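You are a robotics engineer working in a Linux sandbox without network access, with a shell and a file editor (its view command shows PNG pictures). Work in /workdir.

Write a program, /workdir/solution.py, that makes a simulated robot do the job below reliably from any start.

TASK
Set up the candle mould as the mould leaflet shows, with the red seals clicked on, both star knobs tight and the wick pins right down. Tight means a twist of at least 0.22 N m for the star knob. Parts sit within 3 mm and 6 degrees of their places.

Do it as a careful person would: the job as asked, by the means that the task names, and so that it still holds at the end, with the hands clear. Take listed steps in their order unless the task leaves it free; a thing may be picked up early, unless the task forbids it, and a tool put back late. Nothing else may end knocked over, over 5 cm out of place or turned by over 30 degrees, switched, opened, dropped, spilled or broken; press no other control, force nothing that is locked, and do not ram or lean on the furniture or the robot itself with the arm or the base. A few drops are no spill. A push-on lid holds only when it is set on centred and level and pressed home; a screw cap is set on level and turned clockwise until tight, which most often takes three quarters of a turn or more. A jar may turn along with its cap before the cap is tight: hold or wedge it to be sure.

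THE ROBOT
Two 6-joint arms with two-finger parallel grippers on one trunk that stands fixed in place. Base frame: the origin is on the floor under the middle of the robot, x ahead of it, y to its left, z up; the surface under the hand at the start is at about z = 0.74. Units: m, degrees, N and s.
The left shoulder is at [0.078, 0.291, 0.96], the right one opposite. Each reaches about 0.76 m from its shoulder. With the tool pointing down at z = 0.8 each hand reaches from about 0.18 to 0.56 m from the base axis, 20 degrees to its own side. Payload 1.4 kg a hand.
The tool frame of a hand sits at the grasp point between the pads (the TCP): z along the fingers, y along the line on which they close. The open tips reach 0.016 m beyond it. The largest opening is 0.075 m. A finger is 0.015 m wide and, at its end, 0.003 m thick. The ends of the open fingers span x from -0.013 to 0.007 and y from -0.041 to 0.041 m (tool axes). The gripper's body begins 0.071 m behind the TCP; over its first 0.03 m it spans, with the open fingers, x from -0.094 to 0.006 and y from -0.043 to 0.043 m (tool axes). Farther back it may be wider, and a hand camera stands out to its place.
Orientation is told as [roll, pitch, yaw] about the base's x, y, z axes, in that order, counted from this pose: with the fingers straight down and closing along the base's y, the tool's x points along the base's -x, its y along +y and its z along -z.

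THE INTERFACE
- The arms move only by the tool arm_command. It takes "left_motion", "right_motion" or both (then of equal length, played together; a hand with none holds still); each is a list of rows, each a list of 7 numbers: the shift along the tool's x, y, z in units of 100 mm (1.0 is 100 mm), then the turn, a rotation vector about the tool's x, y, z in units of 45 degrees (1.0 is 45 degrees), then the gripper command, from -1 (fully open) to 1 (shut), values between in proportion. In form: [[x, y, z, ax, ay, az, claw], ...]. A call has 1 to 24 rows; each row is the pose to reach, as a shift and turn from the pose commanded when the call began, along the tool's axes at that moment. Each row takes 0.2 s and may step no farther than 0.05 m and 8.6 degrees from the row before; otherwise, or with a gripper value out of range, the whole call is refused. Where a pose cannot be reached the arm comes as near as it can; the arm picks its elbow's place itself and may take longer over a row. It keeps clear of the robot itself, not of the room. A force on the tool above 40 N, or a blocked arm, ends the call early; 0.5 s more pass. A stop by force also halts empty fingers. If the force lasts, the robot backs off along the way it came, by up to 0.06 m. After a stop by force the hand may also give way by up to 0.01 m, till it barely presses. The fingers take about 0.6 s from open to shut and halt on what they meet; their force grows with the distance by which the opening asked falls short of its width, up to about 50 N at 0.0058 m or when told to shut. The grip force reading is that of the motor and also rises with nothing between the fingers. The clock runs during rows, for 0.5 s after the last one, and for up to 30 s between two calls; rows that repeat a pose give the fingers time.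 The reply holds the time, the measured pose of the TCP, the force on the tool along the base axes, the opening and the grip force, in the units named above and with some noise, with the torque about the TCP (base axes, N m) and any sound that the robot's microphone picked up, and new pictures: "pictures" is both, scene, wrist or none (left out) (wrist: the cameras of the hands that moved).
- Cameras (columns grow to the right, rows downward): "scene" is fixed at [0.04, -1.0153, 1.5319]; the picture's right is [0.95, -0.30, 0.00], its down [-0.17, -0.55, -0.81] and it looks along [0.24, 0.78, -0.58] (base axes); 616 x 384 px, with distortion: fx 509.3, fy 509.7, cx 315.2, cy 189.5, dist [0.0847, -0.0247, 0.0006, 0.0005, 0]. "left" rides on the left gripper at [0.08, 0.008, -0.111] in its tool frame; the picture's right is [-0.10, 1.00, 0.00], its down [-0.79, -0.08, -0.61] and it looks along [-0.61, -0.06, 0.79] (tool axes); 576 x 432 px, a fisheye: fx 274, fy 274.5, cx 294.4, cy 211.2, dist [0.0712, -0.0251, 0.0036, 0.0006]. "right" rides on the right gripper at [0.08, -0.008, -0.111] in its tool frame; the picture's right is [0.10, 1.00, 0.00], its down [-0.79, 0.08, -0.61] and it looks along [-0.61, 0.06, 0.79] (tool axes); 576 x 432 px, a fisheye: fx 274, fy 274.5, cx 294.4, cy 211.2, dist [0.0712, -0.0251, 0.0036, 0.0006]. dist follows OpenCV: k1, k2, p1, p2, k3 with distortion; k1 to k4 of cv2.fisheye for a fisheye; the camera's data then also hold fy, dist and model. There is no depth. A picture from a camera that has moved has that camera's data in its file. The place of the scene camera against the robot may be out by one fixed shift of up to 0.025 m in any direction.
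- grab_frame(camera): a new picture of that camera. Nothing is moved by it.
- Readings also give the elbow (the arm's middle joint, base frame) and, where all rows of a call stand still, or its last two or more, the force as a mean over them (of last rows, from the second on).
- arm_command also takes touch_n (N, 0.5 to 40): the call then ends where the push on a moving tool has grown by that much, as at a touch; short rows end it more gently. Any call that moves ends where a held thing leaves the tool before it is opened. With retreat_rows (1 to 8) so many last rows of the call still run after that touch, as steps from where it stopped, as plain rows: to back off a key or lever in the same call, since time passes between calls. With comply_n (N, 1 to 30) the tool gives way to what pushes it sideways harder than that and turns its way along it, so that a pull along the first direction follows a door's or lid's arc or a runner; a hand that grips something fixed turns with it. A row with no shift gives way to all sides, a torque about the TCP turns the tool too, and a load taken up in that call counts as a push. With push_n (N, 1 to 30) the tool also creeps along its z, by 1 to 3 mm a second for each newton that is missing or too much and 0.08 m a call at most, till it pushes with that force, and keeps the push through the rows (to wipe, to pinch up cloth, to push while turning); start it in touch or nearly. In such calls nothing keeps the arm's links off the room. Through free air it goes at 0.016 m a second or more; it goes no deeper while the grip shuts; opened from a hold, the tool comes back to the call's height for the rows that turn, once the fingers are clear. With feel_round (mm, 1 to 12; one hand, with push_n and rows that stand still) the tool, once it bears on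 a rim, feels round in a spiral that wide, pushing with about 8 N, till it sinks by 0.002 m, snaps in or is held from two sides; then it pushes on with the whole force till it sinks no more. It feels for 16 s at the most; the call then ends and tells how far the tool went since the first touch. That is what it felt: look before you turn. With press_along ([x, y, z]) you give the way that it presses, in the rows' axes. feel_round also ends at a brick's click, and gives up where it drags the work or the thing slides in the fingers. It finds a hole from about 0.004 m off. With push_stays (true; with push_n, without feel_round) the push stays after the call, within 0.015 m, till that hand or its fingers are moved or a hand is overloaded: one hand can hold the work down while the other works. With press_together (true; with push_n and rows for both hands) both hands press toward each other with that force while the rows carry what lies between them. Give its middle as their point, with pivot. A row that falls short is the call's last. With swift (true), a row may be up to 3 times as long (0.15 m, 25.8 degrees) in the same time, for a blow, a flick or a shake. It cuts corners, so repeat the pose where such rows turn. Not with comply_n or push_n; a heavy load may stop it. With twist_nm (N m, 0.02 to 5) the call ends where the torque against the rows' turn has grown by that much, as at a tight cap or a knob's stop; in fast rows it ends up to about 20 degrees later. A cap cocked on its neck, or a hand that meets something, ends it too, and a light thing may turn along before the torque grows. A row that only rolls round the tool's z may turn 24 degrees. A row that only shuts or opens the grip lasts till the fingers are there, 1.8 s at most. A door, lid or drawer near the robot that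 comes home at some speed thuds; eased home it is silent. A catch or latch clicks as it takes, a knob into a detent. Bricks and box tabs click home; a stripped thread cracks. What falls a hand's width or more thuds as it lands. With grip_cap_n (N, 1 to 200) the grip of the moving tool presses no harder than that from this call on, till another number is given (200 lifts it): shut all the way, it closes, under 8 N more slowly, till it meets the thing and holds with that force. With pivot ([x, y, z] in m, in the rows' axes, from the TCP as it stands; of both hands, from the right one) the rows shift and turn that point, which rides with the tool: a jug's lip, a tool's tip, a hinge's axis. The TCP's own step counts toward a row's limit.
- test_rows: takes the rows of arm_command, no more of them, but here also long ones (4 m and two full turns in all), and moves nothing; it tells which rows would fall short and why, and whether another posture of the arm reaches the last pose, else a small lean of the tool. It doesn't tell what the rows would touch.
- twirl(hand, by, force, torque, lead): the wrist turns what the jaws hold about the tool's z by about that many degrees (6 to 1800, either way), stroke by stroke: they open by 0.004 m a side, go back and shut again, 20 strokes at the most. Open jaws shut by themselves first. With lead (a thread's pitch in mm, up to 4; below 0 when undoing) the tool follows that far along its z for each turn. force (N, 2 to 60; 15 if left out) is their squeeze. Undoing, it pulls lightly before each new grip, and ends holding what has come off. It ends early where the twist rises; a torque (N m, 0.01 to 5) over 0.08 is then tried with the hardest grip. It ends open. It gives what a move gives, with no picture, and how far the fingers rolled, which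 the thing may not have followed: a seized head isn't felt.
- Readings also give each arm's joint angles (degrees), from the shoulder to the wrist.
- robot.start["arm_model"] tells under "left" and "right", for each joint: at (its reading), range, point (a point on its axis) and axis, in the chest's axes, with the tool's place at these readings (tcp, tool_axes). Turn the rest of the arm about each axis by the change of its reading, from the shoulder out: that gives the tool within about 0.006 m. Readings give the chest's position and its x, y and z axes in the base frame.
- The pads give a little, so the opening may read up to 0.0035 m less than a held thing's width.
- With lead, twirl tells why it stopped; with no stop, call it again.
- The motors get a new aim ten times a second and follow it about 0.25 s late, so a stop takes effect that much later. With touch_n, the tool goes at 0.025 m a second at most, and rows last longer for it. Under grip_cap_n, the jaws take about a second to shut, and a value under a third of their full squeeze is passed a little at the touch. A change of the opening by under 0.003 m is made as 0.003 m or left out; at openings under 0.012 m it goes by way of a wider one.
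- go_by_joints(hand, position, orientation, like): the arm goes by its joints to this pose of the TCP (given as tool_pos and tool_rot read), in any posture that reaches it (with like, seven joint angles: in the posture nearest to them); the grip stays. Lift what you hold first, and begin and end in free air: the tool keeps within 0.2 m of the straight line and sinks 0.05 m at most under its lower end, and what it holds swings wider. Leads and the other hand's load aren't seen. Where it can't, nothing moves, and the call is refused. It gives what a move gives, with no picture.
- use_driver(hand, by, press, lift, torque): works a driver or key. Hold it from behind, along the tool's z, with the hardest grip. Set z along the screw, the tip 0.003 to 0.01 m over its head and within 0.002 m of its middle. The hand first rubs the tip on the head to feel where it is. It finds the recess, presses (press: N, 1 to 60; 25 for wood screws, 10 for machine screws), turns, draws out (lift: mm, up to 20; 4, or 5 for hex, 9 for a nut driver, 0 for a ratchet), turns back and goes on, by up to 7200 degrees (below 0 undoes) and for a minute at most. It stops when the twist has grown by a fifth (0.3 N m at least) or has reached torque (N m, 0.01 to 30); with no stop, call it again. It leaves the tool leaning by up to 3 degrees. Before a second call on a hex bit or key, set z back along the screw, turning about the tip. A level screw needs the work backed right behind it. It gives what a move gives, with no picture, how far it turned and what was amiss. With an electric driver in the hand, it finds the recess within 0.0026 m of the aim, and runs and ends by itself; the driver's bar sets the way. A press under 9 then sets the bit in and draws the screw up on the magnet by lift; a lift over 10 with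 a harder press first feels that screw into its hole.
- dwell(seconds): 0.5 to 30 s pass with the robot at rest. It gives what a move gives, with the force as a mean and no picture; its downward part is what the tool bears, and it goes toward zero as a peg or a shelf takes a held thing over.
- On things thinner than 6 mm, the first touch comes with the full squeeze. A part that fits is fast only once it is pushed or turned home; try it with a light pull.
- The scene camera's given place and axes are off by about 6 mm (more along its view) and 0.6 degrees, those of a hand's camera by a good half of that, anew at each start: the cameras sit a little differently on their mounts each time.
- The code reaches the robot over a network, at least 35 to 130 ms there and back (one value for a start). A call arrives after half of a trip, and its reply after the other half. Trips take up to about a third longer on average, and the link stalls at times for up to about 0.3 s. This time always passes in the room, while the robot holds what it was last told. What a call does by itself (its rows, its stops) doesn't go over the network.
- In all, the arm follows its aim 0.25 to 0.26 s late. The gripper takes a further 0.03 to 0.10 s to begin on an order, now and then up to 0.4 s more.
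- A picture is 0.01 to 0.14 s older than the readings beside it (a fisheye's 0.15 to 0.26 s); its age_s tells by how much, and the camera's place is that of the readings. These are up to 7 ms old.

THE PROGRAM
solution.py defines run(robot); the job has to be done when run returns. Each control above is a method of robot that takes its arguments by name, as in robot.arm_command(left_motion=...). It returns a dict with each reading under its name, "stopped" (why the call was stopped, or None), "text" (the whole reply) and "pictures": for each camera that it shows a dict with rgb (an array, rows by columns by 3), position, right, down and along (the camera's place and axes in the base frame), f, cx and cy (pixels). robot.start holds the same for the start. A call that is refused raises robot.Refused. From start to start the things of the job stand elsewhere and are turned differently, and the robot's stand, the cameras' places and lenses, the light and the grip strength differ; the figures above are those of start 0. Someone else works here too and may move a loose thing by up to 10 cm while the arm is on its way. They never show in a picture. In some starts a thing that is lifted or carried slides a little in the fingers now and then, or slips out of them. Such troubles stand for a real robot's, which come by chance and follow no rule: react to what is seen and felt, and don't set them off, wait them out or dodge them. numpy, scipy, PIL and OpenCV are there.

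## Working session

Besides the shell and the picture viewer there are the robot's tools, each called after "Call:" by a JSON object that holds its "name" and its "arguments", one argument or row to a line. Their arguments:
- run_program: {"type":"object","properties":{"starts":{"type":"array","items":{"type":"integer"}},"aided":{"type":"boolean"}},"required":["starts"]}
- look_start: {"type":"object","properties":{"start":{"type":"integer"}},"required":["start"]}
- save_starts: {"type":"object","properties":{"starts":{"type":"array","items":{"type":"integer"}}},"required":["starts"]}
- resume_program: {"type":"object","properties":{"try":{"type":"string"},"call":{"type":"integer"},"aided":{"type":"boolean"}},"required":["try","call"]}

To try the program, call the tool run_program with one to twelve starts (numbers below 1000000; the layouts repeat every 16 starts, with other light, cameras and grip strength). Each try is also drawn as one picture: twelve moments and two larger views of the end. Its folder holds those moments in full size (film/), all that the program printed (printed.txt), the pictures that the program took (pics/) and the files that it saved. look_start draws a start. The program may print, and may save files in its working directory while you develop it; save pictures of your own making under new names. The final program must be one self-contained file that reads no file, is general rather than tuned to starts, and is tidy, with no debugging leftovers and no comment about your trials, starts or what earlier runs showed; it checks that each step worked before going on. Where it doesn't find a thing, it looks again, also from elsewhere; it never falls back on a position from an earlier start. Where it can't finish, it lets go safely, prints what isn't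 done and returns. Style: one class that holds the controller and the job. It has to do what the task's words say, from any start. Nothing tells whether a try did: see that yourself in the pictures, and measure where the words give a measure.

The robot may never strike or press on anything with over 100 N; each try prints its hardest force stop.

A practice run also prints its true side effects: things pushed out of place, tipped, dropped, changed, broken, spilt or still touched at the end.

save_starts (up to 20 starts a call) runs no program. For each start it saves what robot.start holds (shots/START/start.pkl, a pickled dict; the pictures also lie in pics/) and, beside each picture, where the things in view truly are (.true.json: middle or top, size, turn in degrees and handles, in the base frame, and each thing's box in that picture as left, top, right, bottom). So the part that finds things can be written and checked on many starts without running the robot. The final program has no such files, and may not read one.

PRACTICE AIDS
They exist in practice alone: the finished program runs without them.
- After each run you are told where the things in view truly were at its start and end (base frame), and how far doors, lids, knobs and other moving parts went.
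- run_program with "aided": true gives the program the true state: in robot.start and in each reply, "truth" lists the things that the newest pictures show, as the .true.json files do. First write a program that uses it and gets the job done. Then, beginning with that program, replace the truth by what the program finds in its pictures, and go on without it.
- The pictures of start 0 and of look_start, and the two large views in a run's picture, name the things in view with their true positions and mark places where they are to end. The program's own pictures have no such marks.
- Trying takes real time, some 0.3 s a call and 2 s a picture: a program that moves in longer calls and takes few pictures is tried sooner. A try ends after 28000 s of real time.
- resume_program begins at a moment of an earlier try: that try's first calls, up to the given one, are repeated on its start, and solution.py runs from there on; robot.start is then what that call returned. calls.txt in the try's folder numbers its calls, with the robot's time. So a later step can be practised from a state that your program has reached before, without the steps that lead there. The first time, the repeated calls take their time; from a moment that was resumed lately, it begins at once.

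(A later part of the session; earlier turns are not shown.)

```bash
cd /workdir && sed -n 1,360p src/c_job.py
```

```text
# ---------------------------------------------------------------- the controller and the job

SAFE_HEIGHT = 0.155
OVERSHOOT = 10 * MM
SQUEEZE = 60
RETRIES = 5
STROKE = 23
# The twist read at a knob includes the wrist's friction, so both lie well above the 0.22 N m asked for.
TWIST_AIM, TWIST_ENOUGH = 0.42, 0.32
TILTS = range(0, 41, 5)
PAD = np.array([-3 * MM, 0, 10 * MM])
# Places to look at, from the base (ahead, toward the arm's own side), and the hand's turn for each.
SURVEY = ((0, 0, 0), (0, -0.03, -70), (0.08, 0.08, -30), (0.02, 0.2, -65), (0.1, 0.27, 0), (-0.04, 0.34, -30),
          (-0.14, 0.22, 10), (-0.14, 0.02, 0), (0, 0.03, 70))
AROUND = [np.array([x, y, 0]) for x in (-0.13, 0, 0.12) for y in (-0.3, -0.18, -0.06, 0.06, 0.18, 0.3)]
ORDER = (SEAL, TUBE, PLATE, KNOB, BAR, PIN)


def grasp(shape, tilt):
    """The tool's pose on a part: the pads on its axis, across its width, the tips at the shape's `low`."""
    axes = pointing(90 * DEG if shape.long else 0, tilt)
    height = shape.low + (TIP - PAD[2]) * np.cos(tilt) + (0.0055 - PAD[0]) * np.sin(tilt)
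    return pose(height * Z - axes @ PAD, axes)


def on_table(part):
    return part.pose[2, 3] < part.shape.rest + 7 * MM


def upright(part, like=None):
    """The part's pose set level, and on the table if it is near it; turned as the pose `like`, if that is given."""
    x, y, z = part.pose[:3, 3]
    return flat(x, y, part.shape.rest if on_table(part) else z, heading(part.pose if like is None else like))


def gripping(spot, roll, shape, held):
    """The tool's pose at a part that stands at the spot; a hand that is rolled stays higher."""
    return shifted(spot @ pose(axes=turn(roll * Y)), opening(shape) / 2 * abs(roll) * Z) @ inverse(held)


def opening(shape):
    return min(shape.width + 18 * MM, OPEN)


class CandleMould:
    """Drives the two arms and builds the mould. A step that goes wrong raises RuntimeError."""

    def __init__(self, robot):
        self.robot, self.now = robot, robot.start
        self.parts = [Record(shape=BASE, pose=np.eye(4), loose=False)]
        self.clutter, self.tight = np.zeros((0, 3)), []
        self.arms = {}
        for hand in SIDE:
            mount = inverse(self.reading(hand)) @ make_view(self.now["pictures"][hand], hand, OPEN).read
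            self.arms[hand] = Record(aim=self.reading(hand), width=OPEN, mount=mount, eye=mount, errors=np.zeros(18),
                                     sights=[], local=np.eye(4), parked=False,
                                     load=None, gripped=None, held=None, tip=None)

    # ------------------------------------------------------------ where the hands are

    def reading(self, hand):
        turn_read = Rotation.from_euler("xyz", self.now[hand + "_tool_rot"], degrees=True)
        return pose(self.now[hand + "_tool_pos"], turn_read.as_matrix() @ DOWN)

    def tool(self, hand, read=None):
        arm = self.arms[hand]
        return arm.local @ hand_pose(hand, arm.errors, joints(hand, self.reading(hand) if read is None else read))

    def angles(self, hand, T):
        arm = self.arms[hand]
        return hand_angles(hand, arm.errors, inverse(arm.local) @ T)

    def ease(self, hand, T):
        return slack(hand, self.angles(hand, T))

    def shoulder(self, hand):
        return apply(twist(self.arms[hand].errors[:6]) @ inverse(ROUGH_MOULD), arm_root(hand))

    # ------------------------------------------------------------ moving

    def command(self, hand, aims, **options):
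        """One call with a row for each of the poses, which are as the robot reads them."""
        arm = self.arms[hand]
        claw = float(np.clip(1 - 2 * arm.width / OPEN, -1, 1))
        steps = [untwist(inverse(arm.aim) @ T) for T in aims]
        rows = [[*(step[:3] / 0.1).tolist(), *(step[3:] / (45 * DEG)).tolist(), claw] for step in steps]
        try:
            self.now = self.robot.arm_command(**{hand + "_motion": rows}, **options)
        except self.robot.Refused as refusal:
            raise RuntimeError(f"a move was refused: {refusal}") from refusal
        arm.aim, arm.parked = aims[-1], False
        if self.now["stopped"] or "push_n" in options or self.lag(hand) > 12 * MM:
            arm.aim = self.reading(hand)
        return not self.now["stopped"]

    def lag(self, hand):
        return np.linalg.norm((self.reading(hand) - self.arms[hand].aim)[:3, 3])

    def move(self, hand, path, step=35 * MM, **options):
        """Follow the poses; False if the robot stopped on the way."""
        aims = [self.arms[hand].aim]
        for T in path:
            start, end = aims[-1], forward(hand, self.angles(hand, T))
            change = untwist(inverse(start) @ end)
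            count = int(max(np.linalg.norm(change[:3]) / step, np.linalg.norm(change[3:]) / (8 * DEG))) + 1
            aims += [blend(start, end, (i + 1) / count) for i in range(count)]
        return all(self.command(hand, aims[i:i + 24], **options) for i in range(1, len(aims), 24))

    def go(self, hand, *path, **options):
        if not self.move(hand, path, **options):
            raise RuntimeError(f"the {hand} arm was stopped: {self.now['stopped']}")

    def catch_up(self, hand):
        """In free air, take most of the joints' lag as lasting, so that the next move makes up for it."""
        arm = self.arms[hand]
        arm.aim = blend(arm.aim, self.reading(hand), 0.6 if self.lag(hand) < 4 * MM else 1)

    def grip(self, hand, width, **options):
        arm = self.arms[hand]
        arm.width = width
        self.command(hand, [arm.aim] * 2, **options)
        return self.now[hand + "_gripper_width"]

    def press(self, hand, force, rows, **options):
        """Press straight down with the force."""
        along = (self.tool(hand)[:3, :3].T @ -Z).tolist()
        self.command(hand, [self.arms[hand].aim] * rows, push_n=force, press_along=along, **options)

    # ------------------------------------------------------------ planning

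    def obstacles(self, without=None):
        carried = [arm.load for arm in self.arms.values()] + [without]
        return np.vstack([self.clutter] + [apply(part.pose, part.shape.points) for part in self.parts
                                           if not any(part is other for other in carried)])

    def bulk(self, width, shape=None, held=None):
        """The solids of a hand and of what it holds, each with its pose on the tool."""
        return [(hand_solids(width) + CAMERA_BODY, np.eye(4))] + ([(shape.solids, held)] if shape else [])

    def lowest(self, T, bulk):
        return min(apply(T @ place, body.corners)[:, 2].min() for solids, place in bulk for body in solids)

    def room(self, T, bulk, points):
        """The distance from the hand to the points that stand higher than its lowest corner."""
        points = points[(points[:, 2] > self.lowest(T, bulk) - MM) & (np.abs(points - T[:3, 3]).max(1) < 0.22)]
        return min(clearance(apply(inverse(T @ place), points), solids) for solids, place in bulk)

    def leaned(self, hand, T, bulk=None, about=None):
        """T leaned outward as far as the arm needs to reach it, and lifted clear if a bulk is given."""
        about = T[:3, 3] if about is None else about
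        axis = np.cross(about - self.shoulder(hand), Z)
        for lean in np.arange(0, 61, 3) * DEG:
            P = turned(T, lean * axis / np.linalg.norm(axis), about)
            if bulk:
                P = shifted(P, max(0, SAFE_HEIGHT - self.lowest(P, bulk)) * Z)
            if self.ease(hand, P) > min(lean, 3 * DEG):
                return P
        return None

    def ascent(self, hand, T, bulk):
        """The way straight up from T to the height at which the hand travels."""
        climb = SAFE_HEIGHT - self.lowest(T, bulk)
        path = [self.leaned(hand, shifted(T, up * Z)) for up in np.arange(0.03, climb - 0.01, 0.03)]
        return path + [self.leaned(hand, T, bulk)]

    def travel(self, hand, goal):
        """Go up, across and down to the goal, clear of all that is known."""
        arm = self.arms[hand]
        arm.local = np.eye(4)
        self.catch_up(hand)
        bulk = self.bulk(self.now[hand + "_gripper_width"], arm.load and arm.load.shape, arm.held)
        up, down = ([T for T in self.ascent(hand, end, bulk) if T is not None] or [end] for end in (self.tool(hand), goal))
        start, end = self.angles(hand, up[-1]), self.angles(hand, down[-1])
        count = int(np.abs(end - start).max() / (7 * DEG)) + 1
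        across, points = [], self.obstacles()
        for share in np.arange(1, count) / count:
            T = hand_pose(hand, arm.errors, start + share * (end - start))
            choices = (self.leaned(hand, shifted(T, lift * Z), bulk) for lift in np.arange(0, 0.13, 0.02))
            across.append(next((P for P in choices if P is not None and self.room(P, bulk, points) > 15 * MM), T))
        self.go(hand, *up, *across, *down[::-1], goal)

    def make_way(self, hand):
        """Park the other hand at its own side."""
        other = next(name for name in SIDE if name != hand)
        if not self.arms[other].parked:
            self.park(other)

    def park(self, hand):
        outward = SIDE[hand] * 50 * DEG
        rest = pose(arm_root(hand) + turn(outward * Z) @ (0.22, 0, 0.06), pointing(outward, 15 * DEG))
        self.travel(hand, hand_pose(hand, self.arms[hand].errors, joints(hand, rest)))
        self.arms[hand].parked = True

    def strain(self, hand, poses, width):
        """How awkward the tool poses are for the arm; inf if one is out of reach."""
        angles = [self.angles(hand, T) for T in poses]
        ease = min(slack(hand, q, width) for q in angles)
        return max(0, 15 - ease / DEG) ** 2 / 10 + 2 * abs(angles[0][5]) if ease > 0 else np.inf

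    def crowding(self, hand, T, shape, points):
        """How tight it is for the open hand at T and on its way up; inf if it would touch something."""
        bulk = self.bulk(opening(shape))
        path = [T, *self.ascent(hand, T, bulk)]
        room = 0 if any(P is None for P in path) else min(self.room(P, bulk, points) for P in path)
        blind = clearance(apply(inverse(T), points), LINE_OF_SIGHT) < 0
        return max(0, 16 - room / MM) ** 2 / 5 + 15 * blind if room > 2.5 * MM else np.inf

    def best_turn(self, hand, part, place, held, seating):
        """Of the part's like turns at the place, the one that suits the hand best, and its cost.

        To reach a long part on the table, the hand may also be rolled about the part's length.
        """
        shape, points = part.shape, self.obstacles(without=part)
        points = points[np.abs(points - place[:3, 3])[:, :2].max(1) < 0.25]
        up, options = (shape.gap + OVERSHOOT if seating else shape.rise) * Z, []
        rolls = [a * DEG for a in range(-12, 13, 4) if abs(a) * shape.width < 0.25] if shape.long and not seating else [0]
        for i, roll in product(range(shape.symmetry), rolls):
            spot = place @ flat(0, 0, 0, 2 * np.pi * i / shape.symmetry)
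            T = gripping(spot, roll, shape, held)
            cost = self.strain(hand, [T, shifted(T, up)], opening(shape)) + 3 * abs(roll) / DEG
            options.append(Record(cost=cost, pose=spot, roll=roll, tool=T))
        best = Record(cost=np.inf, pose=None, roll=0)
        for option in sorted(options, key=lambda option: option.cost):
            if option.cost < best.cost:
                option.cost += self.crowding(hand, option.tool, shape, points)
                best = option if option.cost < best.cost else best
        return best

    def ways(self, part, place, seating=False):
        """For each hand and tilt of the grasp, the best turn of the part at the place."""
        return {(hand, tilt): self.best_turn(hand, part, place, inverse(grasp(part.shape, tilt * DEG)), seating)
                for hand in SIDE for tilt in TILTS}

    def link(self, part, start, goal, end):
        """The best hand and grasp that serve both where the part is and at the goal."""
        cost, hand, tilt = min((start[key].cost + end[key].cost + key[1], *key) for key in start)
        return Record(cost=cost, hand=hand, held=inverse(grasp(part.shape, tilt * DEG)), part=part,
                      start=start[hand, tilt].pose, roll=start[hand, tilt].roll, goal=goal)

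    def plan(self, shape, goals):
        """Which loose part goes next to which goal, and how, so that the rest suit each other too."""
        parts = [part for part in self.known(shape) if part.loose]
        starts = [self.ways(part, part.pose) for part in parts]
        ends = [self.ways(parts[0], goal, seating=True) for goal in goals]
        choices = [[self.link(part, start, goals[i], ends[i]) for part, start, i in zip(parts, starts, order)]
                   for order in permutations(range(len(goals)))]
        best = min(choices, key=lambda plans: sum(min(plan.cost, 1000) for plan in plans))
        return min(best, key=lambda plan: plan.cost)

    def free_places(self, part):
        """Where the part can be set down on the table, the nearest to the mould first; a pin only in its block."""
        if part.shape is PIN:
            return [part.pose]
        points, extent = self.obstacles(without=part)[:, :2], np.abs(part.shape.points[:, :2]).max(0) + 20 * MM
        yaws = np.arange(0, 180, 45 if part.shape.long else 180) * DEG
        places = [flat(*spot, yaw) for spot in sorted(AROUND, key=np.linalg.norm) for yaw in yaws]
        return [T for T in places if (np.abs((points - T[:2, 3]) @ T[:2, :2]) > extent).any(1).all()]

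    def detour(self, part, goal):
        """A plan to a free place from which the part can be brought to the goal."""
        start, end = self.ways(part, part.pose), self.ways(part, goal, seating=True)
        for place in self.free_places(part):
            between = self.ways(part, place, seating=True)
            plan = self.link(part, start, place, between)
            if plan.cost + self.link(part, between, goal, end).cost < np.inf:
                return plan
        raise RuntimeError(f"no hand can bring the {part.shape.name} to its place")

    # ------------------------------------------------------------ looking

    def look(self, hand):
        """A picture from the hand's camera, once the hand is at rest."""
        arm = self.arms[hand]
        for _ in range(4):
            before = self.reading(hand)
            self.command(hand, [arm.aim], pictures="wrist")
            if np.linalg.norm((self.reading(hand) - before)[:3, 3]) < 0.7 * MM:
                break
        view = make_view(self.now["pictures"][hand], hand, self.now[hand + "_gripper_width"])
        view.angles = joints(hand, self.reading(hand))
        return self.place_view(view)

    def place_view(self, view):
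        arm = self.arms[view.hand]
        view.tool = arm.local @ hand_pose(view.hand, arm.errors, view.angles)
        view.camera = view.tool @ arm.eye
        view.held = [(arm.load.shape.solids, view.tool @ arm.held, 1.5 * MM)] if arm.load else []
        return view

    def blockers(self, without):
        carried = [arm.load for arm in self.arms.values()] + [without]
        return [(part.shape.solids, part.pose, 0.7 * MM) for part in self.parts
                if not any(part is other for other in carried)]

    def learn(self, view, found):
        """Take a sight of the base into the arm's calibration."""
        arm = self.arms[view.hand]
        play = JOINT_PLAY * np.r_[np.cross(self.shoulder(view.hand), Z), Z]
        weights = np.linalg.cholesky(np.linalg.inv(found.covariance + np.diag(ARM_SCATTER ** 2) + np.outer(play, play))).T
        arm.sights.append(Record(angles=view.angles, camera=inverse(found.pose) @ view.camera, weights=weights))
        arm.errors = calibrate(view.hand, arm.errors, arm.eye, arm.sights)

    def take_bearing(self, view):
        """Correct the hand's pose, for the work at this spot, by the uppermost long part of the mould."""
        arm = self.arms[view.hand]
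        arm.local = np.eye(4)
        guide = max((part for part in self.parts if part.shape.long and not part.loose), key=lambda part: part.pose[2, 3])
        found = fit([self.place_view(view)], guide.shape, guide.pose, spread(1, 1, 0.25, 0.25), reaches=(6, 4, 3, 2, 1.5),
                    others=self.blockers(guide))
        if found.score > 0.5 and found.seen > 60:
            camera = guide.pose @ inverse(found.pose) @ view.camera
            if guide.shape is BASE:
                self.learn(view, found)
            arm.local = camera @ inverse(self.place_view(view).camera)
        self.place_view(view)

    def viewpoint(self, hand, target, swing, height=0.21):
        """A tool pose that shows the target; the hand is turned by swing from the arm's own direction."""
        toward = target - self.shoulder(hand)
        yaw = np.arctan2(toward[1], toward[0]) + swing
        T = pose(target + turn(yaw * Z) @ (-0.02, 0, height), pointing(yaw))
        return self.leaned(hand, T, self.bulk(OPEN), about=target)

    def tour(self, hand):
        """Pictures of the arm's side of the table; those that show the base also calibrate the arm."""
        arm, views = self.arms[hand], []
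        self.make_way(hand)
        self.grip(hand, OPEN)
        for x, y, swing in SURVEY:
            T = self.viewpoint(hand, np.array([x, SIDE[hand] * y, 0]), SIDE[hand] * swing * DEG)
            if T is None:
                continue
            self.travel(hand, T)
            views.append(self.look(hand))
            places = search(views[-1:], BASE, (-0.2, 0.2, -0.3, 0.3), 1) if len(arm.sights) < 3 else [(1, np.eye(4))]
            for _, guess in places:
                found = fit(views[-1:], BASE, guess, spread(12, 12, 3, 3), reaches=(14, 10, 7, 5, 3, 2, 1.5))
                if found.score > 0.6 and found.seen > 200:
                    self.learn(views[-1], found)
        if len(arm.sights) < 4:
            raise RuntimeError(f"the {hand} hand does not see the mould base")
        arm.eye = find_fingertips(views, arm.mount)
        arm.errors = calibrate(hand, arm.errors, arm.eye, arm.sights)
        return [self.place_view(view) for view in views]

    def measure(self, views, shape, guess, sigma, part=None, reaches=(5, 3, 2, 1.5)):
        """Fit a shape to the views that are nearest to the guess."""
        views = sorted(views, key=lambda view: np.linalg.norm(view.camera[:3, 3] - guess[:3, 3]))[:6]
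        turns = (-20, 0, 20) if shape is KNOB else (0,)
        fits = [fit(views, shape, guess @ flat(0, 0, 0, a * DEG), sigma, None, reaches, self.blockers(part)) for a in turns]
        return max(fits, key=lambda found: found.score)

    def known(self, shape):
        return [part for part in self.parts if part.shape is shape]

    def missing(self, shape):
        return (1 if shape is STAND else len(shape.places)) - len(self.known(shape))
```

```bash
cd /workdir && sed -n 360,700p src/c_job.py; cat dev/harness.py; cat dev/sum.sh; cat tl.sh
```

```text
    def vacant(self, shape):
        seated = [part.pose for part in self.known(shape) if not part.loose]
        return [place for place in shape.places if all(abs(T[1, 3] - place[1, 3]) > 20 * MM for T in seated)]

    def find(self, views, shape):
        """Add the missing parts of a shape to those known, as far as the views show them."""
        if shape is PIN:
            guesses = [stand.pose @ flat(0, y * MM, PIN.rest) for stand in self.known(STAND) for y in (-23.5, 23.5)]
        else:
            guesses = [guess for _, guess in search(views, shape, WORK_AREA, 4)]
        if shape is next((other for other in ORDER if self.vacant(other)), None):
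            guesses += self.vacant(shape)
        fits = [self.measure(views, shape, guess, spread(4, 2, 0.3, 8)) for guess in guesses]
        for found in sorted(fits, key=lambda found: -found.score):
            apart = all(np.linalg.norm((part.pose - found.pose)[:3, 3]) > 18 * MM for part in self.parts
                        if part.loose or part.shape is shape)
            if self.missing(shape) and apart and found.score > 0.5 and found.seen > 40:
                self.parts.append(Record(shape=shape, pose=found.pose, loose=True))

    def follow(self, views, part):
        """Measure a loose part anew; False if the views don't show it where it was."""
        guess, sigma = (upright(part), spread(3, 1, 0.3, 4)) if on_table(part) else (part.pose, spread(3, 3, 3, 4))
        found = self.measure(views, part.shape, guess, sigma, part, (10, 7, 5, 3, 2, 1.5))
        if found.score > 0.45:
            part.pose = found.pose
        return found.score > 0.45

    def review(self, views, spot):
        """Forget the loose parts near the spot that have left their places, and find those that are missing."""
        gone = [part for part in self.parts
                if part.loose and np.linalg.norm(part.pose[:2, 3] - spot[:2]) < 0.12 and not self.follow(views, part)]
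        self.parts = [part for part in self.parts if not any(part is other for other in gone)]
        for shape in (STAND, *ORDER):
            if self.missing(shape):
                self.find(views, shape)

    def survey(self):
        views = self.tour("right") + self.tour("left")
        self.review(views, np.zeros(3))
        self.clutter = find_clutter(views, self.parts)

    def seek(self, shape, spot):
        """Look from several sides at the spot, then at others, till all parts of the shape are known."""
        for target in [spot * (1, 1, 0), *sorted(AROUND, key=lambda other: np.linalg.norm(other - spot))]:
            hand = min(SIDE, key=lambda hand: np.linalg.norm(target - self.shoulder(hand)))
            self.make_way(hand)
            self.grip(hand, OPEN)
            views = []
            for T in [self.viewpoint(hand, target, swing * DEG) for swing in (-55, 0, 55)]:
                if T is not None:
                    self.travel(hand, T)
                    views.append(self.look(hand))
            if views:
                self.review(views, target)
            if not self.missing(shape):
                return
        raise RuntimeError(f"a {shape.name} is not to be found")

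    # ------------------------------------------------------------ taking and bringing

    def holds(self, hand):
        return self.arms[hand].load is not None and self.now[hand + "_gripper_width"] > 2 * MM

    def measure_load(self, view, afresh=True):
        """Measure how the part sits in the fingers. A pin's tip is sought afresh only well above its hole."""
        arm = self.arms[view.hand]
        shape, view.held = arm.load.shape, []
        sigma = np.array([1.5 * MM, 0.6 * MM, 1.5 * MM, 0.7 * DEG, 2 * DEG, 1 * DEG])
        found = fit([view], shape, view.tool @ arm.gripped, sigma, view.tool @ pose(PAD), (10, 7, 5, 3, 2, 1.5),
                    self.blockers(None), start=view.tool @ arm.held)
        if found.score < 0.25 or not self.holds(view.hand):
            raise RuntimeError(f"the {shape.name} does not show in the fingers")
        if shape is PIN:
            if arm.tip is not None:
                found.pose = pin_toward(view, found.pose, arm.tip)
            tip = find_pin_tip(view, found.pose) if afresh else None
            if tip is not None:
                arm.tip, found.pose = tip, pin_toward(view, found.pose, tip)
        arm.held = inverse(view.tool) @ found.pose
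        self.place_view(view)

    def take(self, plan):
        """Pick the part up as planned."""
        hand, arm, part, shape = plan.hand, self.arms[plan.hand], plan.part, plan.part.shape
        part.pose, T = plan.start, gripping(plan.start, plan.roll, shape, plan.held)
        self.make_way(hand)
        self.travel(hand, self.ascent(hand, shifted(T, 30 * MM * Z), self.bulk(opening(shape)))[-1])
        self.grip(hand, opening(shape))
        for _ in range(2):
            if not self.follow([self.look(hand)], part):
                raise RuntimeError(f"the {shape.name} is not where it was")
            T = gripping(upright(part, None if shape.long else plan.start), plan.roll, shape, plan.held)
            self.catch_up(hand)
            self.go(hand, *self.descent(hand, shifted(T, (shape.top - shape.low + 12 * MM) * Z)), step=20 * MM)
        self.go(hand, shifted(T, 4 * MM * Z), step=5 * MM, touch_n=12)
        self.catch_up(hand)
        self.go(hand, T, step=2 * MM)
        if not 0.7 * shape.width < self.grip(hand, 0, grip_cap_n=SQUEEZE) < shape.width + 3 * MM:
            raise RuntimeError(f"the fingers missed the {shape.name}")
        arm.load, arm.tip = part, None
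        arm.gripped = arm.held = inverse(self.tool(hand)) @ upright(part) @ pose(axes=turn(plan.roll * Y))
        self.go(hand, shifted(T, (shape.rise if on_table(part) else shape.gap) * Z), step=6 * MM)
        self.measure_load(self.look(hand))

    def descent(self, hand, T):
        """The way straight down to T from the hand's height."""
        arm = self.arms[hand]
        path = self.ascent(hand, T, self.bulk(arm.width))[::-1]
        return [P for P in path if P is not None and P[2, 3] < self.tool(hand)[2, 3] - 10 * MM] + [T]

    def bring(self, hand, goal):
        """Lower the held part into its goal, anew if it catches; gives the goal as the part is turned."""
        arm, shape = self.arms[hand], self.arms[hand].load.shape
        goal = self.best_turn(hand, arm.load, goal, arm.held, True).pose
        if goal is None:
            raise RuntimeError(f"the {shape.name} sits too far askew in the fingers")
        near, high = (shifted(goal, (shape.gap + more) * Z) for more in (0, OVERSHOOT))
        self.travel(hand, high @ inverse(arm.held))
        for _ in range(3 * RETRIES if shape is PIN else RETRIES):
            self.line_up(hand, high, 1.5 * MM if shape is PIN else np.inf, True)
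            self.steer(hand, near)
            self.line_up(hand, near, 0.7 * MM, False)
            if any(self.lower(hand, shifted(goal, -2 * MM * Z), 5) < shape.proud + 2 * MM for _ in range(2)):
                return goal
            self.go(hand, high @ inverse(arm.held), step=5 * MM)
        raise RuntimeError(f"the {shape.name} does not go into its place")

    def steer(self, hand, place):
        self.catch_up(hand)
        self.go(hand, place @ inverse(self.arms[hand].held), step=3 * MM)

    def line_up(self, hand, place, within, afresh):
        """Look and correct till the held part is at the place."""
        arm = self.arms[hand]
        for attempt in range(5):
            if attempt:
                self.steer(hand, place)
            view = self.look(hand)
            self.take_bearing(view)
            self.measure_load(view, afresh)
            miss = untwist(inverse(place) @ view.tool @ arm.held)
            if max(np.linalg.norm(miss[:2]), abs(miss[2]) / 4, np.abs(miss[3:]).max() * 0.07) < within:
                return

    def load_pose(self, hand):
        return self.tool(hand) @ self.arms[hand].held

    def lower(self, hand, place, force, step=3 * MM):
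        """Lower the held part to the place, or till it meets the force; gives how far above the place it is."""
        self.move(hand, [place @ inverse(self.arms[hand].held)], step=step, touch_n=force)
        return (self.load_pose(hand) - place)[2, 3]

    def release(self, hand):
        """Let go without pressing, and rise till the fingers are clear of the part."""
        arm = self.arms[hand]
        for _ in range(6):
            force = self.now[hand + "_wrist_force"][2]
            if force > 8:
                self.command(hand, [shifted(arm.aim, (force - 4) / 2 * MM * Z)])
        part = arm.load
        part.pose, arm.load = self.load_pose(hand), None
        self.grip(hand, opening(part.shape))
        self.go(hand, shifted(self.tool(hand), (part.shape.top - part.shape.low + 16 * MM) * Z), step=10 * MM)
        arm.aim = self.reading(hand)
        return part

    def put_down(self, hand, places):
        """Set the held part down at the first of the places that suits the hand."""
        arm = self.arms[hand]
        turns = (self.best_turn(hand, arm.load, place, arm.held, True).pose for place in places)
        place = next((T for T in turns if T is not None), upright(arm.load))
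        self.travel(hand, shifted(place, arm.load.shape.rise * Z) @ inverse(arm.held))
        self.lower(hand, shifted(place, -4 * MM * Z), 5)
        self.release(hand)

    def check(self, hand, part, goal):
        """See that the part sits at its goal; a second look is from a little higher."""
        for _ in range(2):
            view = self.look(hand)
            self.take_bearing(view)
            found = self.measure([view], part.shape, goal, spread(1.5, 2, 2, 2), part, (8, 5, 3, 2, 1.5))
            miss = np.abs(found.pose - goal)[:3, 3]
            if found.score > 0.4 and (miss < (2.5 * MM, 2.5 * MM, 1.8 * MM)).all() and slant(found.pose) < 4.5 * DEG:
                part.pose, part.loose = goal, False
                return
            self.move(hand, [shifted(self.tool(hand), 20 * MM * Z)])
        if part.loose:
            part.pose = found.pose
        raise RuntimeError(f"the {part.shape.name} does not sit right")

    # ------------------------------------------------------------ the star knobs

    def sweep(self, hand, tilt, knob):
        """The longest run of tool poses, clockwise round the post, through which the hand can turn the knob."""
        bulk, points = self.bulk(opening(KNOB)), self.obstacles(without=knob)
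        poses = [knob.pose @ flat(0, 0, 4 * MM, -yaw) @ grasp(KNOB, tilt) for yaw in np.arange(0, 360, 7.5) * DEG]
        free = [self.ease(hand, T) > 4 * DEG and self.room(T, bulk, points) > 3 * MM for T in poses]
        runs = [[T for _, T in run] for ok, run in groupby(zip(free * 2, poses * 2), key=lambda pair: pair[0]) if ok]
        longest = max(runs, key=len, default=[])
        return longest[max(0, len(longest) - STROKE) // 2:][:STROKE]

    def fit_knob(self, knob):
        """Screw the knob down stroke by stroke, with the hand and grasp that give the longest strokes."""
        goal = knob.pose = flat(*knob.pose[:2, 3], KNOB_DOWN)
        sweeps = {(other, tilt): self.sweep(other, tilt * DEG, knob) for other in SIDE for tilt in TILTS}
        hand, tilt = max(sweeps, key=lambda key: len(sweeps[key]) - key[1] / 4 - 2 * self.arms[key[0]].parked)
        arc, above = sweeps[hand, tilt], 30 * MM * Z
        if len(arc) < 5:
            raise RuntimeError("no hand has room to turn the star knob")
        self.make_way(hand)
        self.travel(hand, shifted(arc[0], above))
        self.grip(hand, opening(KNOB))
        self.take_bearing(self.look(hand))
        self.catch_up(hand)
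        self.go(hand, arc[0], step=5 * MM)
        down = tight = False
        for _ in range(STROKE * 20 // len(arc)):
            if self.grip(hand, 0, grip_cap_n=SQUEEZE if down else 35) < KNOB.width - 10 * MM:
                raise RuntimeError("the fingers missed the star knob")
            if down:
                tight = self.tighten(hand, arc)
            down = not down and not self.move(hand, arc[1:], twist_nm=0.2)
            self.grip(hand, opening(KNOB))
            if tight:
                break
            at = np.argmin([np.linalg.norm(T - self.tool(hand)) for T in arc])
            self.go(hand, *arc[at::-1])
        self.go(hand, shifted(self.tool(hand), above), step=10 * MM)
        if not tight:
            raise RuntimeError("the star knob does not come tight")
        self.check(hand, knob, goal)
        self.tight.append(knob)

    def tighten(self, hand, arc):
        """Turn on in small steps while the twist is read; True if the knob has borne enough."""
        torques, borne = [0.0], 0.0
        for T in [blend(A, B, share) for A, B in zip(arc[:8], arc[1:]) for share in (0.5, 1)]:
            self.go(hand, T, T)
            torques.append(self.now[hand + "_ft_torque"][2])
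            borne = max(borne, min(torques[-2:]))
            if borne > TWIST_AIM:
                break
        return borne > TWIST_ENOUGH

    # ------------------------------------------------------------ the job

    def fit_part(self, hand, goal):
        """Press the held part home, a seal till it clicks, and let go of it."""
        shape = self.arms[hand].load.shape
        self.press(hand, shape.push, 12 if shape is SEAL else 6)
        for options in ({}, {"feel_round": 3}):
            if shape is SEAL and not self.now.get("heard"):
                self.press(hand, shape.push, 12, **options)
        self.check(hand, self.release(hand), goal)

    def recover(self, hand, part):
        """Get the hand free after a trouble, and see where the part has got to."""
        arm = self.arms[hand]
        if self.holds(hand):
            self.put_down(hand, self.free_places(part))
        elif arm.load:
            part.pose, arm.load = self.load_pose(hand), None
        self.grip(hand, opening(part.shape))
        self.seek(part.shape, part.pose[:3, 3])

    def install(self, shape):
        """Put the parts of one kind in their places."""
        troubles = 0
        while self.vacant(shape):
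            if self.missing(shape):
                self.seek(shape, np.zeros(3))
            plan = self.plan(shape, self.vacant(shape))
            direct = plan.cost < np.inf
            plan = plan if direct else self.detour(plan.part, plan.goal)
            try:
                self.take(plan)
                if direct:
                    self.fit_part(plan.hand, self.bring(plan.hand, plan.goal))
                else:
                    self.put_down(plan.hand, [plan.goal])
                    raise RuntimeError(f"the {shape.name} needs another grasp")
            except RuntimeError as trouble:
                troubles += 1
                if troubles > RETRIES + len(shape.places):
                    raise
                print(f"{trouble}; looking again")
                self.recover(plan.hand, plan.part)

    def tighten_knobs(self):
        for knob in self.known(KNOB):
            for attempt in range(RETRIES):
                try:
                    self.fit_knob(knob)
                    break
                except RuntimeError as trouble:
                    for hand in SIDE:
                        self.grip(hand, opening(KNOB))
                    if attempt == RETRIES - 1:
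                        raise
                    print(f"{trouble}; trying again")

    def withdraw(self):
        """Set down what a hand still holds, and take both hands out of the way."""
        for hand in sorted(SIDE, key=lambda hand: self.arms[hand].parked):
            try:
                if self.holds(hand):
                    self.put_down(hand, self.free_places(self.arms[hand].load))
                if not self.arms[hand].parked:
                    self.grip(hand, min(self.now[hand + "_gripper_width"] + 12 * MM, OPEN))
                    self.park(hand)
            except RuntimeError as trouble:
                print(f"While withdrawing, {trouble}.")

    def run(self):
        try:
            self.survey()
            for shape in ORDER:
                self.install(shape)
                if shape is KNOB:
                    self.tighten_knobs()
            print("The candle mould is set up.")
        except RuntimeError as trouble:
            undone = [f"{len(self.vacant(shape))} x {shape.name} to fit" for shape in ORDER if self.vacant(shape)]
            undone += [f"{len(POSTS) - len(self.tight)} x star knob to tighten"] * (len(self.tight) < len(POSTS))
            print(f"Stopped, because {trouble}. Not done: {', '.join(undone)}.")
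        self.withdraw()


def run(robot):
    CandleMould(robot).run()


# ================= dev harness (never part of the final file)
import pickle as _pk, os as _os, traceback as _tb, time as _time
REPLAY = None
_LOG, _TXT, _FITS, _JOB = [], [], [], []
def _say(*a): _TXT.append(' '.join(str(x) for x in a))
def _f(a, k=1, n=1): return '[' + ' '.join(f'{x*k:.{n}f}' for x in np.ravel(a)) + ']'
def _six(T): u = untwist(T); return _f(u[:3], 1e3) + _f(u[3:], 1 / DEG)
def _load(folder):
    L = _pk.load(open(folder + '/log.pkl', 'rb'))
    for n, k, o in L:
        for c, p in (o.get('pictures') or {}).items():
            if 'png' in p: p['rgb'] = cv2.imdecode(p['png'], 1)
    return L
_STATES = {}
def _shapes(): return {s.name: s for s in (BASE, SEAL, TUBE, PLATE, KNOB, BAR, PIN, STAND)}
class _P(_pk.Pickler):
    def persistent_id(s, o): return o.name if isinstance(o, Record) and hasattr(o, 'edges') else None
class _U(_pk.Unpickler):
    def persistent_load(s, n): return _shapes()[n]
import io as _io
def _snap(j):
    b = _io.BytesIO(); _P(b).dump({k: v for k, v in vars(j).items() if k not in ('robot', 'now')}); _STATES[len(_LOG) - 1] = b.getvalue(); _say('   SNAP', len(_LOG) - 1)
def _restore(j, folder, n): vars(j).update(_U(_io.BytesIO(_pk.load(open(f'/workdir/runs/{folder}/states.pkl', 'rb'))[n])).load())
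class _Done(BaseException): pass
class _Robot:
    def __init__(s, robot, old=()):
        s.r, s.old, s.base = robot, list(old), np.zeros(3); s.Refused = getattr(robot, 'Refused', Exception)
        s.start = s.old[0][2] if s.old else robot.start; s.keep('start', {}, s.start)
    def keep(s, name, k, o):
        o2 = dict(o); o2['pictures'] = {}
        for c, p in (o.get('pictures') or {}).items():
            p['n'] = len(_LOG); q = {a: b for a, b in p.items() if a != 'rgb'}
            if s.r is not None and 'png' not in q: q['png'] = cv2.imencode('.png', p['rgb'], [cv2.IMWRITE_PNG_COMPRESSION, 1])[1]
            o2['pictures'][c] = q
        _LOG.append((name, k, o2))
    def __getattr__(s, name):
        def call(**k):
            i = len(_LOG)
            if i < len(s.old):
                o = s.old[i][2]
                if s.old[i][0] != name: _say('DIVERGED', i, name, s.old[i][0]); raise _Done()
            elif s.r is None: raise _Done()
            else: o = getattr(s.r, name)(**k)
            s.keep(name, k, o)
            h = k.get('hand') or ('left' if 'left_motion' in k else 'right')
            if h + '_tool_pos' in o and _JOB:
                j = _JOB[0]; keep = j.now; j.now = o; T = j.tool(h); a = j.arms[h]; j.now = keep
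                extra = [l for l in o['text'].split('\n') if l and not l.startswith(('left_', 'right_', 'chest', 'clock', 'left joints allow', 'right joints allow'))]
                opts = {a: (np.round(b, 2).tolist() if not isinstance(b, str) else b) for a, b in k.items() if 'motion' not in a and a not in ('hand', 'pictures')}
                ry = Rotation.from_matrix(T[:3, :3] @ DOWN).as_euler('ZYX')
                _say(f"#{i} {o['clock']:.0f}s {h[0]} {name[:5]}{len(k.get(h + '_motion', []))}{'P' if o.get('pictures') else ''}", opts or '', _f(T[:3, 3], 1e3), _f(ry, 1 / DEG, 0),
                     ('load' + _six(T @ a.held)) if a.load else '', 'F', _f(o[h + '_wrist_force'], 1, 0), _f(o[h + '_ft_torque'], 1, 2), f"w{o[h + '_gripper_width'] * 1e3:.1f} {o[h + '_finger_force']:.0f}N", o['stopped'] or '', ' | '.join(extra)[:300])
                if o.get('truth'):
                    for t in o['truth']:
                        if t['name'] == 'mould base': s.base = np.array([*t['centre'][:2], .74])
                    for t in o['truth']:
                        if a.load and a.load.shape.name in t['name'] and np.linalg.norm(np.array(t['centre']) - s.base - T[:3, 3]) < .1:
                            _say('      true', t['name'], _f(np.array(t['centre']) - s.base, 1e3, 0), t['yaw'], t['tilt'], 'foot', round(t['foot_top_z'][0] * 1e3 - 740))
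            return o
        return call
_mv, _fit, _run = make_view, fit, run
def make_view(picture, hand, width):
    v = _mv(picture, hand, width); v.n = picture.get('n'); v.rgb = picture['rgb']; return v
def fit(views, shape, guess, sigma, about=None, reaches=(5, 3, 2, 1.5), others=(), start=None):
    r = _fit(views, shape, guess, sigma, about, reaches, others, start)
    _FITS.append(Record(views=[Record(**vars(v)) for v in views], shape=shape, r=r, others=others, guess=guess)) if _KEEP else None
    d = r.pose[:3, 3] - guess[:3, 3]
    _say(f'   fit{len(_FITS) - 1 if _KEEP else ""} {shape.name} v{[v.n for v in views]} s{r.score:.2f}/{r.seen} b{r.blur:.1f}', _six(r.pose), 'd', _f(d, 1e3), _f(untwist(r.pose @ inverse(guess))[3:], 1 / DEG))
    return r
_KEEP = _TRUTH = False
def _wrap(name):
    f = getattr(CandleMould, name)
    def g(s, *a, **k):
        if name == '__init__': _JOB[:] = []
        else: _say('>>', name, *[x.shape.name if hasattr(x, 'loose') else x.name if hasattr(x, 'name') else x for x in a if isinstance(x, str) or hasattr(x, 'loose') or hasattr(x, 'edges')])
        if name in ('plan', 'bring', 'line_up') or name.startswith('fit_'): _snap(s)
        if name == '__init__' and REPLAY:
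            s.robot, s.now = a[0], a[0].start; return _JOB.append(s)
        if name == 'survey' and REPLAY:
            _restore(s, *REPLAY); return globals().get('RESUMED', lambda s: 0)(s)
        try: r = f(s, *a, **k)
        except RuntimeError as e: _say('!!', name, e); raise
        if name == '__init__': _JOB.append(s)
        if name == 'line_up': _say('   lined', _six(s.load_pose(a[0])))
        if name == 'plan': _say('   plan', r.hand, f'cost {r.cost:.0f}', 'tilt', 180 - round(slant(r.held) / DEG), 'from', _f(r.part.pose[:2, 3], 1e3, 0), 'to', _f(r.goal[:2, 3], 1e3, 0))
        if name == 'survey':
            for p in s.parts: _say('   part', p.shape.name, _six(p.pose))
            for h, a in s.arms.items(): _say('   arm', h, len(a.sights), _f(a.errors[6:12], 1 / DEG), _f(a.errors[12:15], 1e3), _six(a.eye @ inverse(a.mount)))
        return r
    setattr(CandleMould, name, g)
for _n in list(vars(CandleMould)):
    if _n in ('__init__', 'survey', 'plan', 'take', 'bring', 'release', 'seek', 'install', 'line_up', 'put_down', 'detour', 'review') or _n.startswith(('fit_', 'tighten', 'recover', 'relay', 'check')): _wrap(_n)
def run(robot):
    t = _time.process_time()
    try:
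        if REPLAY:
            _LOG.extend([('old', {}, {})] * REPLAY[1]); _say('RESUME', REPLAY)
        _run(_Robot(robot))
    except _Done: pass
    except Exception: print(_tb.format_exc()[-300:]); _say(_tb.format_exc())
    finally:
        _say('cpu', _time.process_time() - t)
        _pk.dump(_LOG, open('log.pkl', 'wb')); _pk.dump(_STATES, open('states.pkl', 'wb')); open('log.txt', 'w').write('\n'.join(_TXT) + '\n')
#!/bin/bash
# short digest of a run
awk '/^>> (install|recover|seek|put_down|detour|fit_knob)|!!|^   plan|heard|left the|slid|Traceback|Error/{print substr($0,1,(/^#/?14:130)), (/^#/?substr($0,length($0)-90):"")} /^>> check/{c=1;next} c&&/fit /{l=l "\n" substr($0,1,120)} c&&/^>>|^cpu/{print "  check" l; c=0;l=""}' /workdir/runs/$1/log.txt
#!/bin/bash
# tl.sh RUN [from-pattern] [n] : log from the first line matching
awk -v p="${2:->> fit_seal}" 'f||$0~p{f=1;print}' /workdir/runs/$1/log.txt | head -${3:-200} | sed -e 's/arm_c/c/; s/  */ /g; s/mould //' | cut -c1-230
```

```bash
cd /workdir; ls runs | tail -30; ls dev; nproc
```

```text
004_start4
004_start7
004_start9
005_start0
006_start0
007_start0
008_start0
009_start0
010_start0
011_start0
012_start0
013_start0
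014_start0
015_start0
015_start5
016_start3
017_start3
018_start5
019_start5
020_start5
021_start5
022_start16
022_start18
022_start31
023_start17
023_start18
023_start19
023_start20
023_start22
023_start31
b1.py
b2.py
c1.pkl
c1.py
c2.py
c3.pkl
c3.py
c4.py
c_job_v1.py
c_job_v2.py
c_job_v3.py
cmd.py
col.py
crop.py
dims.py
e1.py
e2.py
ed.py
f2.py
f3.py
feas.py
fits_015_start5.pkl
g0.py
g1.py
harness.py
kin0.py
lay.py
m1.pkl
m1.py
m2.py
m3.py
old.py
p1.py
p2.py
rp.py
s1.py
sum.sh
t1.pkl
t1.py
t2.py
t3.py
t4.py
t5.py
t6.pkl
t6.py
t7.py
tr.py
xlib.py
2
```

```bash
cd /workdir && ./tl.sh 023_start18 '^#128 ' 40
```

```text
#128 254s l c2 [-2.7 31.8 89.5] [-45 -5 0] F [0 -0 -1] [0.00 -0.03 -0.01] w68.2 0N 
#129 255s l c4 [-2.0 30.8 119.2] [-45 -5 0] F [2 -3 -0] [0.00 0.02 -0.01] w68.2 0N 
>> check left tube
#130 256s l c1P [-2.1 30.9 119.0] [-45 -5 0] F [2 -2 -1] [0.01 0.00 -0.01] w68.2 0N 
 fit base v[130] s0.97/253 b0.3 [-0.9 -0.7 0.5][-0.0 0.1 -0.1] d [-0.9 -0.7 0.5] [-0.0 0.1 -0.1]
 fit tube v[130] s0.79/193 b0.1 [0.8 29.9 13.7][-0.1 -0.2 -45.0] d [0.8 -0.1 0.1] [-0.2 -0.1 0.0]
>> plan tube
 SNAP 130
 plan right cost 24 tilt 15 from [163 41] to [0 -30]
>> take
#131 263s l c24 [-83.9 506.1 286.4] [30 -13 -1] F [1 0 0] [-0.02 0.02 -0.01] w68.2 0N 
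#132 265s l c6 [-186.4 536.8 281.6] [51 -14 -1] F [0 0 1] [-0.02 0.03 -0.01] w68.2 0N 
#133 270s r c24 [162.1 9.0 182.6] [20 -21 1] F [-1 -1 -0] [0.03 -0.02 0.02] w59.5 0N 
#134 271s r c2 [160.2 38.4 171.4] [23 -21 1] F [-4 -2 -2] [0.03 -0.04 0.05] w59.5 0N 
#135 272s r c2 [156.9 36.6 168.1] [23 -21 1] F [4 2 1] [0.00 0.02 0.02] w67.5 0N 
#136 273s r c1P [156.9 36.5 168.1] [23 -21 1] F [4 2 1] [-0.01 0.03 -0.01] w67.5 0N 
 fit tube v[136] s0.85/193 b0.1 [169.2 40.9 0.1][-0.1 -0.1 23.0] d [5.7 0.2 0.1] [-0.0 -0.1 0.0]
#137 275s r c4 [165.8 41.8 113.5] [23 -17 0] F [-3 -2 -1] [0.01 0.02 0.01] w67.5 0N 
#138 276s r c1P [164.3 40.8 111.3] [23 -16 0] F [-2 -2 2] [0.05 -0.05 0.01] w67.5 0N 
#139 277s r c1P [148.2 32.0 90.2] [23 -11 -0] F [1 1 -1] [-0.01 0.04 -0.01] w67.5 0N stopped in row 1 (right hand): the force on the tool passed its limit at 40 N (the readings are from after the stop); the commanded pose is now t
#140 277s r c1P [150.5 33.4 92.5] [23 -12 -0] F [3 2 1] [0.01 0.05 0.01] w67.5 0N stops so far: 1, the hardest at 40 N
#141 278s r c1P [150.5 33.4 92.6] [23 -12 -0] F [2 2 1] [-0.02 0.03 -0.02] w67.5 0N stops so far: 1, the hardest at 40 N
 fit tube v[141] s0.63/193 b0.1 [175.6 45.3 1.9][-0.0 -0.0 23.0] d [6.4 4.4 1.9] [-0.0 -0.0 -0.0]
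#142 280s r c2 [145.9 29.0 80.9] [23 -10 -0] F [-0 1 -2] [-0.01 0.01 -0.01] w67.5 0N stopped in row 2 (right hand): the force on the tool passed its limit at 40 N (the readings are from after the stop); the commanded pose is now t
!! take the right arm was stopped: stopped in row 2 (right hand): the force on the tool passed its limit at 40 N (the readings are from after the stop); the commanded pose is now the measured one
>> recover right tube
#143 281s r c2 [147.8 30.4 85.3] [23 -11 -0] F [4 1 -0] [-0.04 0.01 0.02] w67.5 0N stops so far: 2, the hardest at 40 N
>> seek tube
#144 282s r c2 [149.5 31.5 87.5] [23 -12 -0] F [-4 -3 -0] [0.00 -0.04 -0.01] w74.6 0N stops so far: 2, the hardest at 40 N
#145 285s r c11 [120.7 32.3 203.4] [-26 -7 9] F [-4 -2 -1] [0.00 -0.03 -0.02] w74.6 0N stops so far: 2, the hardest at 40 N
#146 286s r c1P [120.7 32.3 203.4] [-26 -7 10] F [-4 -2 -1] [0.02 -0.01 0.03] w74.6 0N stops so far: 2, the hardest at 40 N
#147 288s r c10 [111.2 9.1 197.0] [28 -15 0] F [-2 -1 -1] [-0.01 -0.03 -0.01] w74.6 0N stops so far: 2, the hardest at 40 N
#148 289s r c1P [111.0 8.6 195.6] [28 -14 0] F [-1 -0 -2] [0.03 -0.01 0.01] w74.6 0N stops so far: 2, the hardest at 40 N
#149 290s r c1P [111.1 8.6 195.7] [28 -14 0] F [-1 -1 -1] [0.05 -0.04 -0.02] w74.6 0N stops so far: 2, the hardest at 40 N
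#150 292s r c10 [135.7 5.5 204.6] [84 -7 -10] F [-4 -3 -1] [0.07 0.02 0.01] w74.6 0N stops so far: 2, the hardest at 40 N
#151 293s r c1P [135.7 5.6 204.6] [84 -7 -10] F [-3 -2 -0] [0.04 -0.01 0.00] w74.6 0N stops so far: 2, the hardest at 40 N
>> review
 fit tube v[149, 146, 151] s0.71/579 b0.4 [166.2 41.3 2.9][0.6 -0.0 29.4] d [-9.4 -4.0 2.9] [0.6 0.1 6.4]
 fit star knob v[149, 151, 146] s0.35/330 b-0.2 [111.4 -31.5 -0.1][-0.0 -0.0 -62.5] d [2.4 1.7 -0.1] [-0.0 -0.0 8.8]
 fit star knob v[149, 151, 146] s0.57/326 b0.2 [112.4 -31.3 2.9][-0.1 -0.1 -49.5] d [3.4 1.9 2.9] [-0.1 -0.0 1.8]
```

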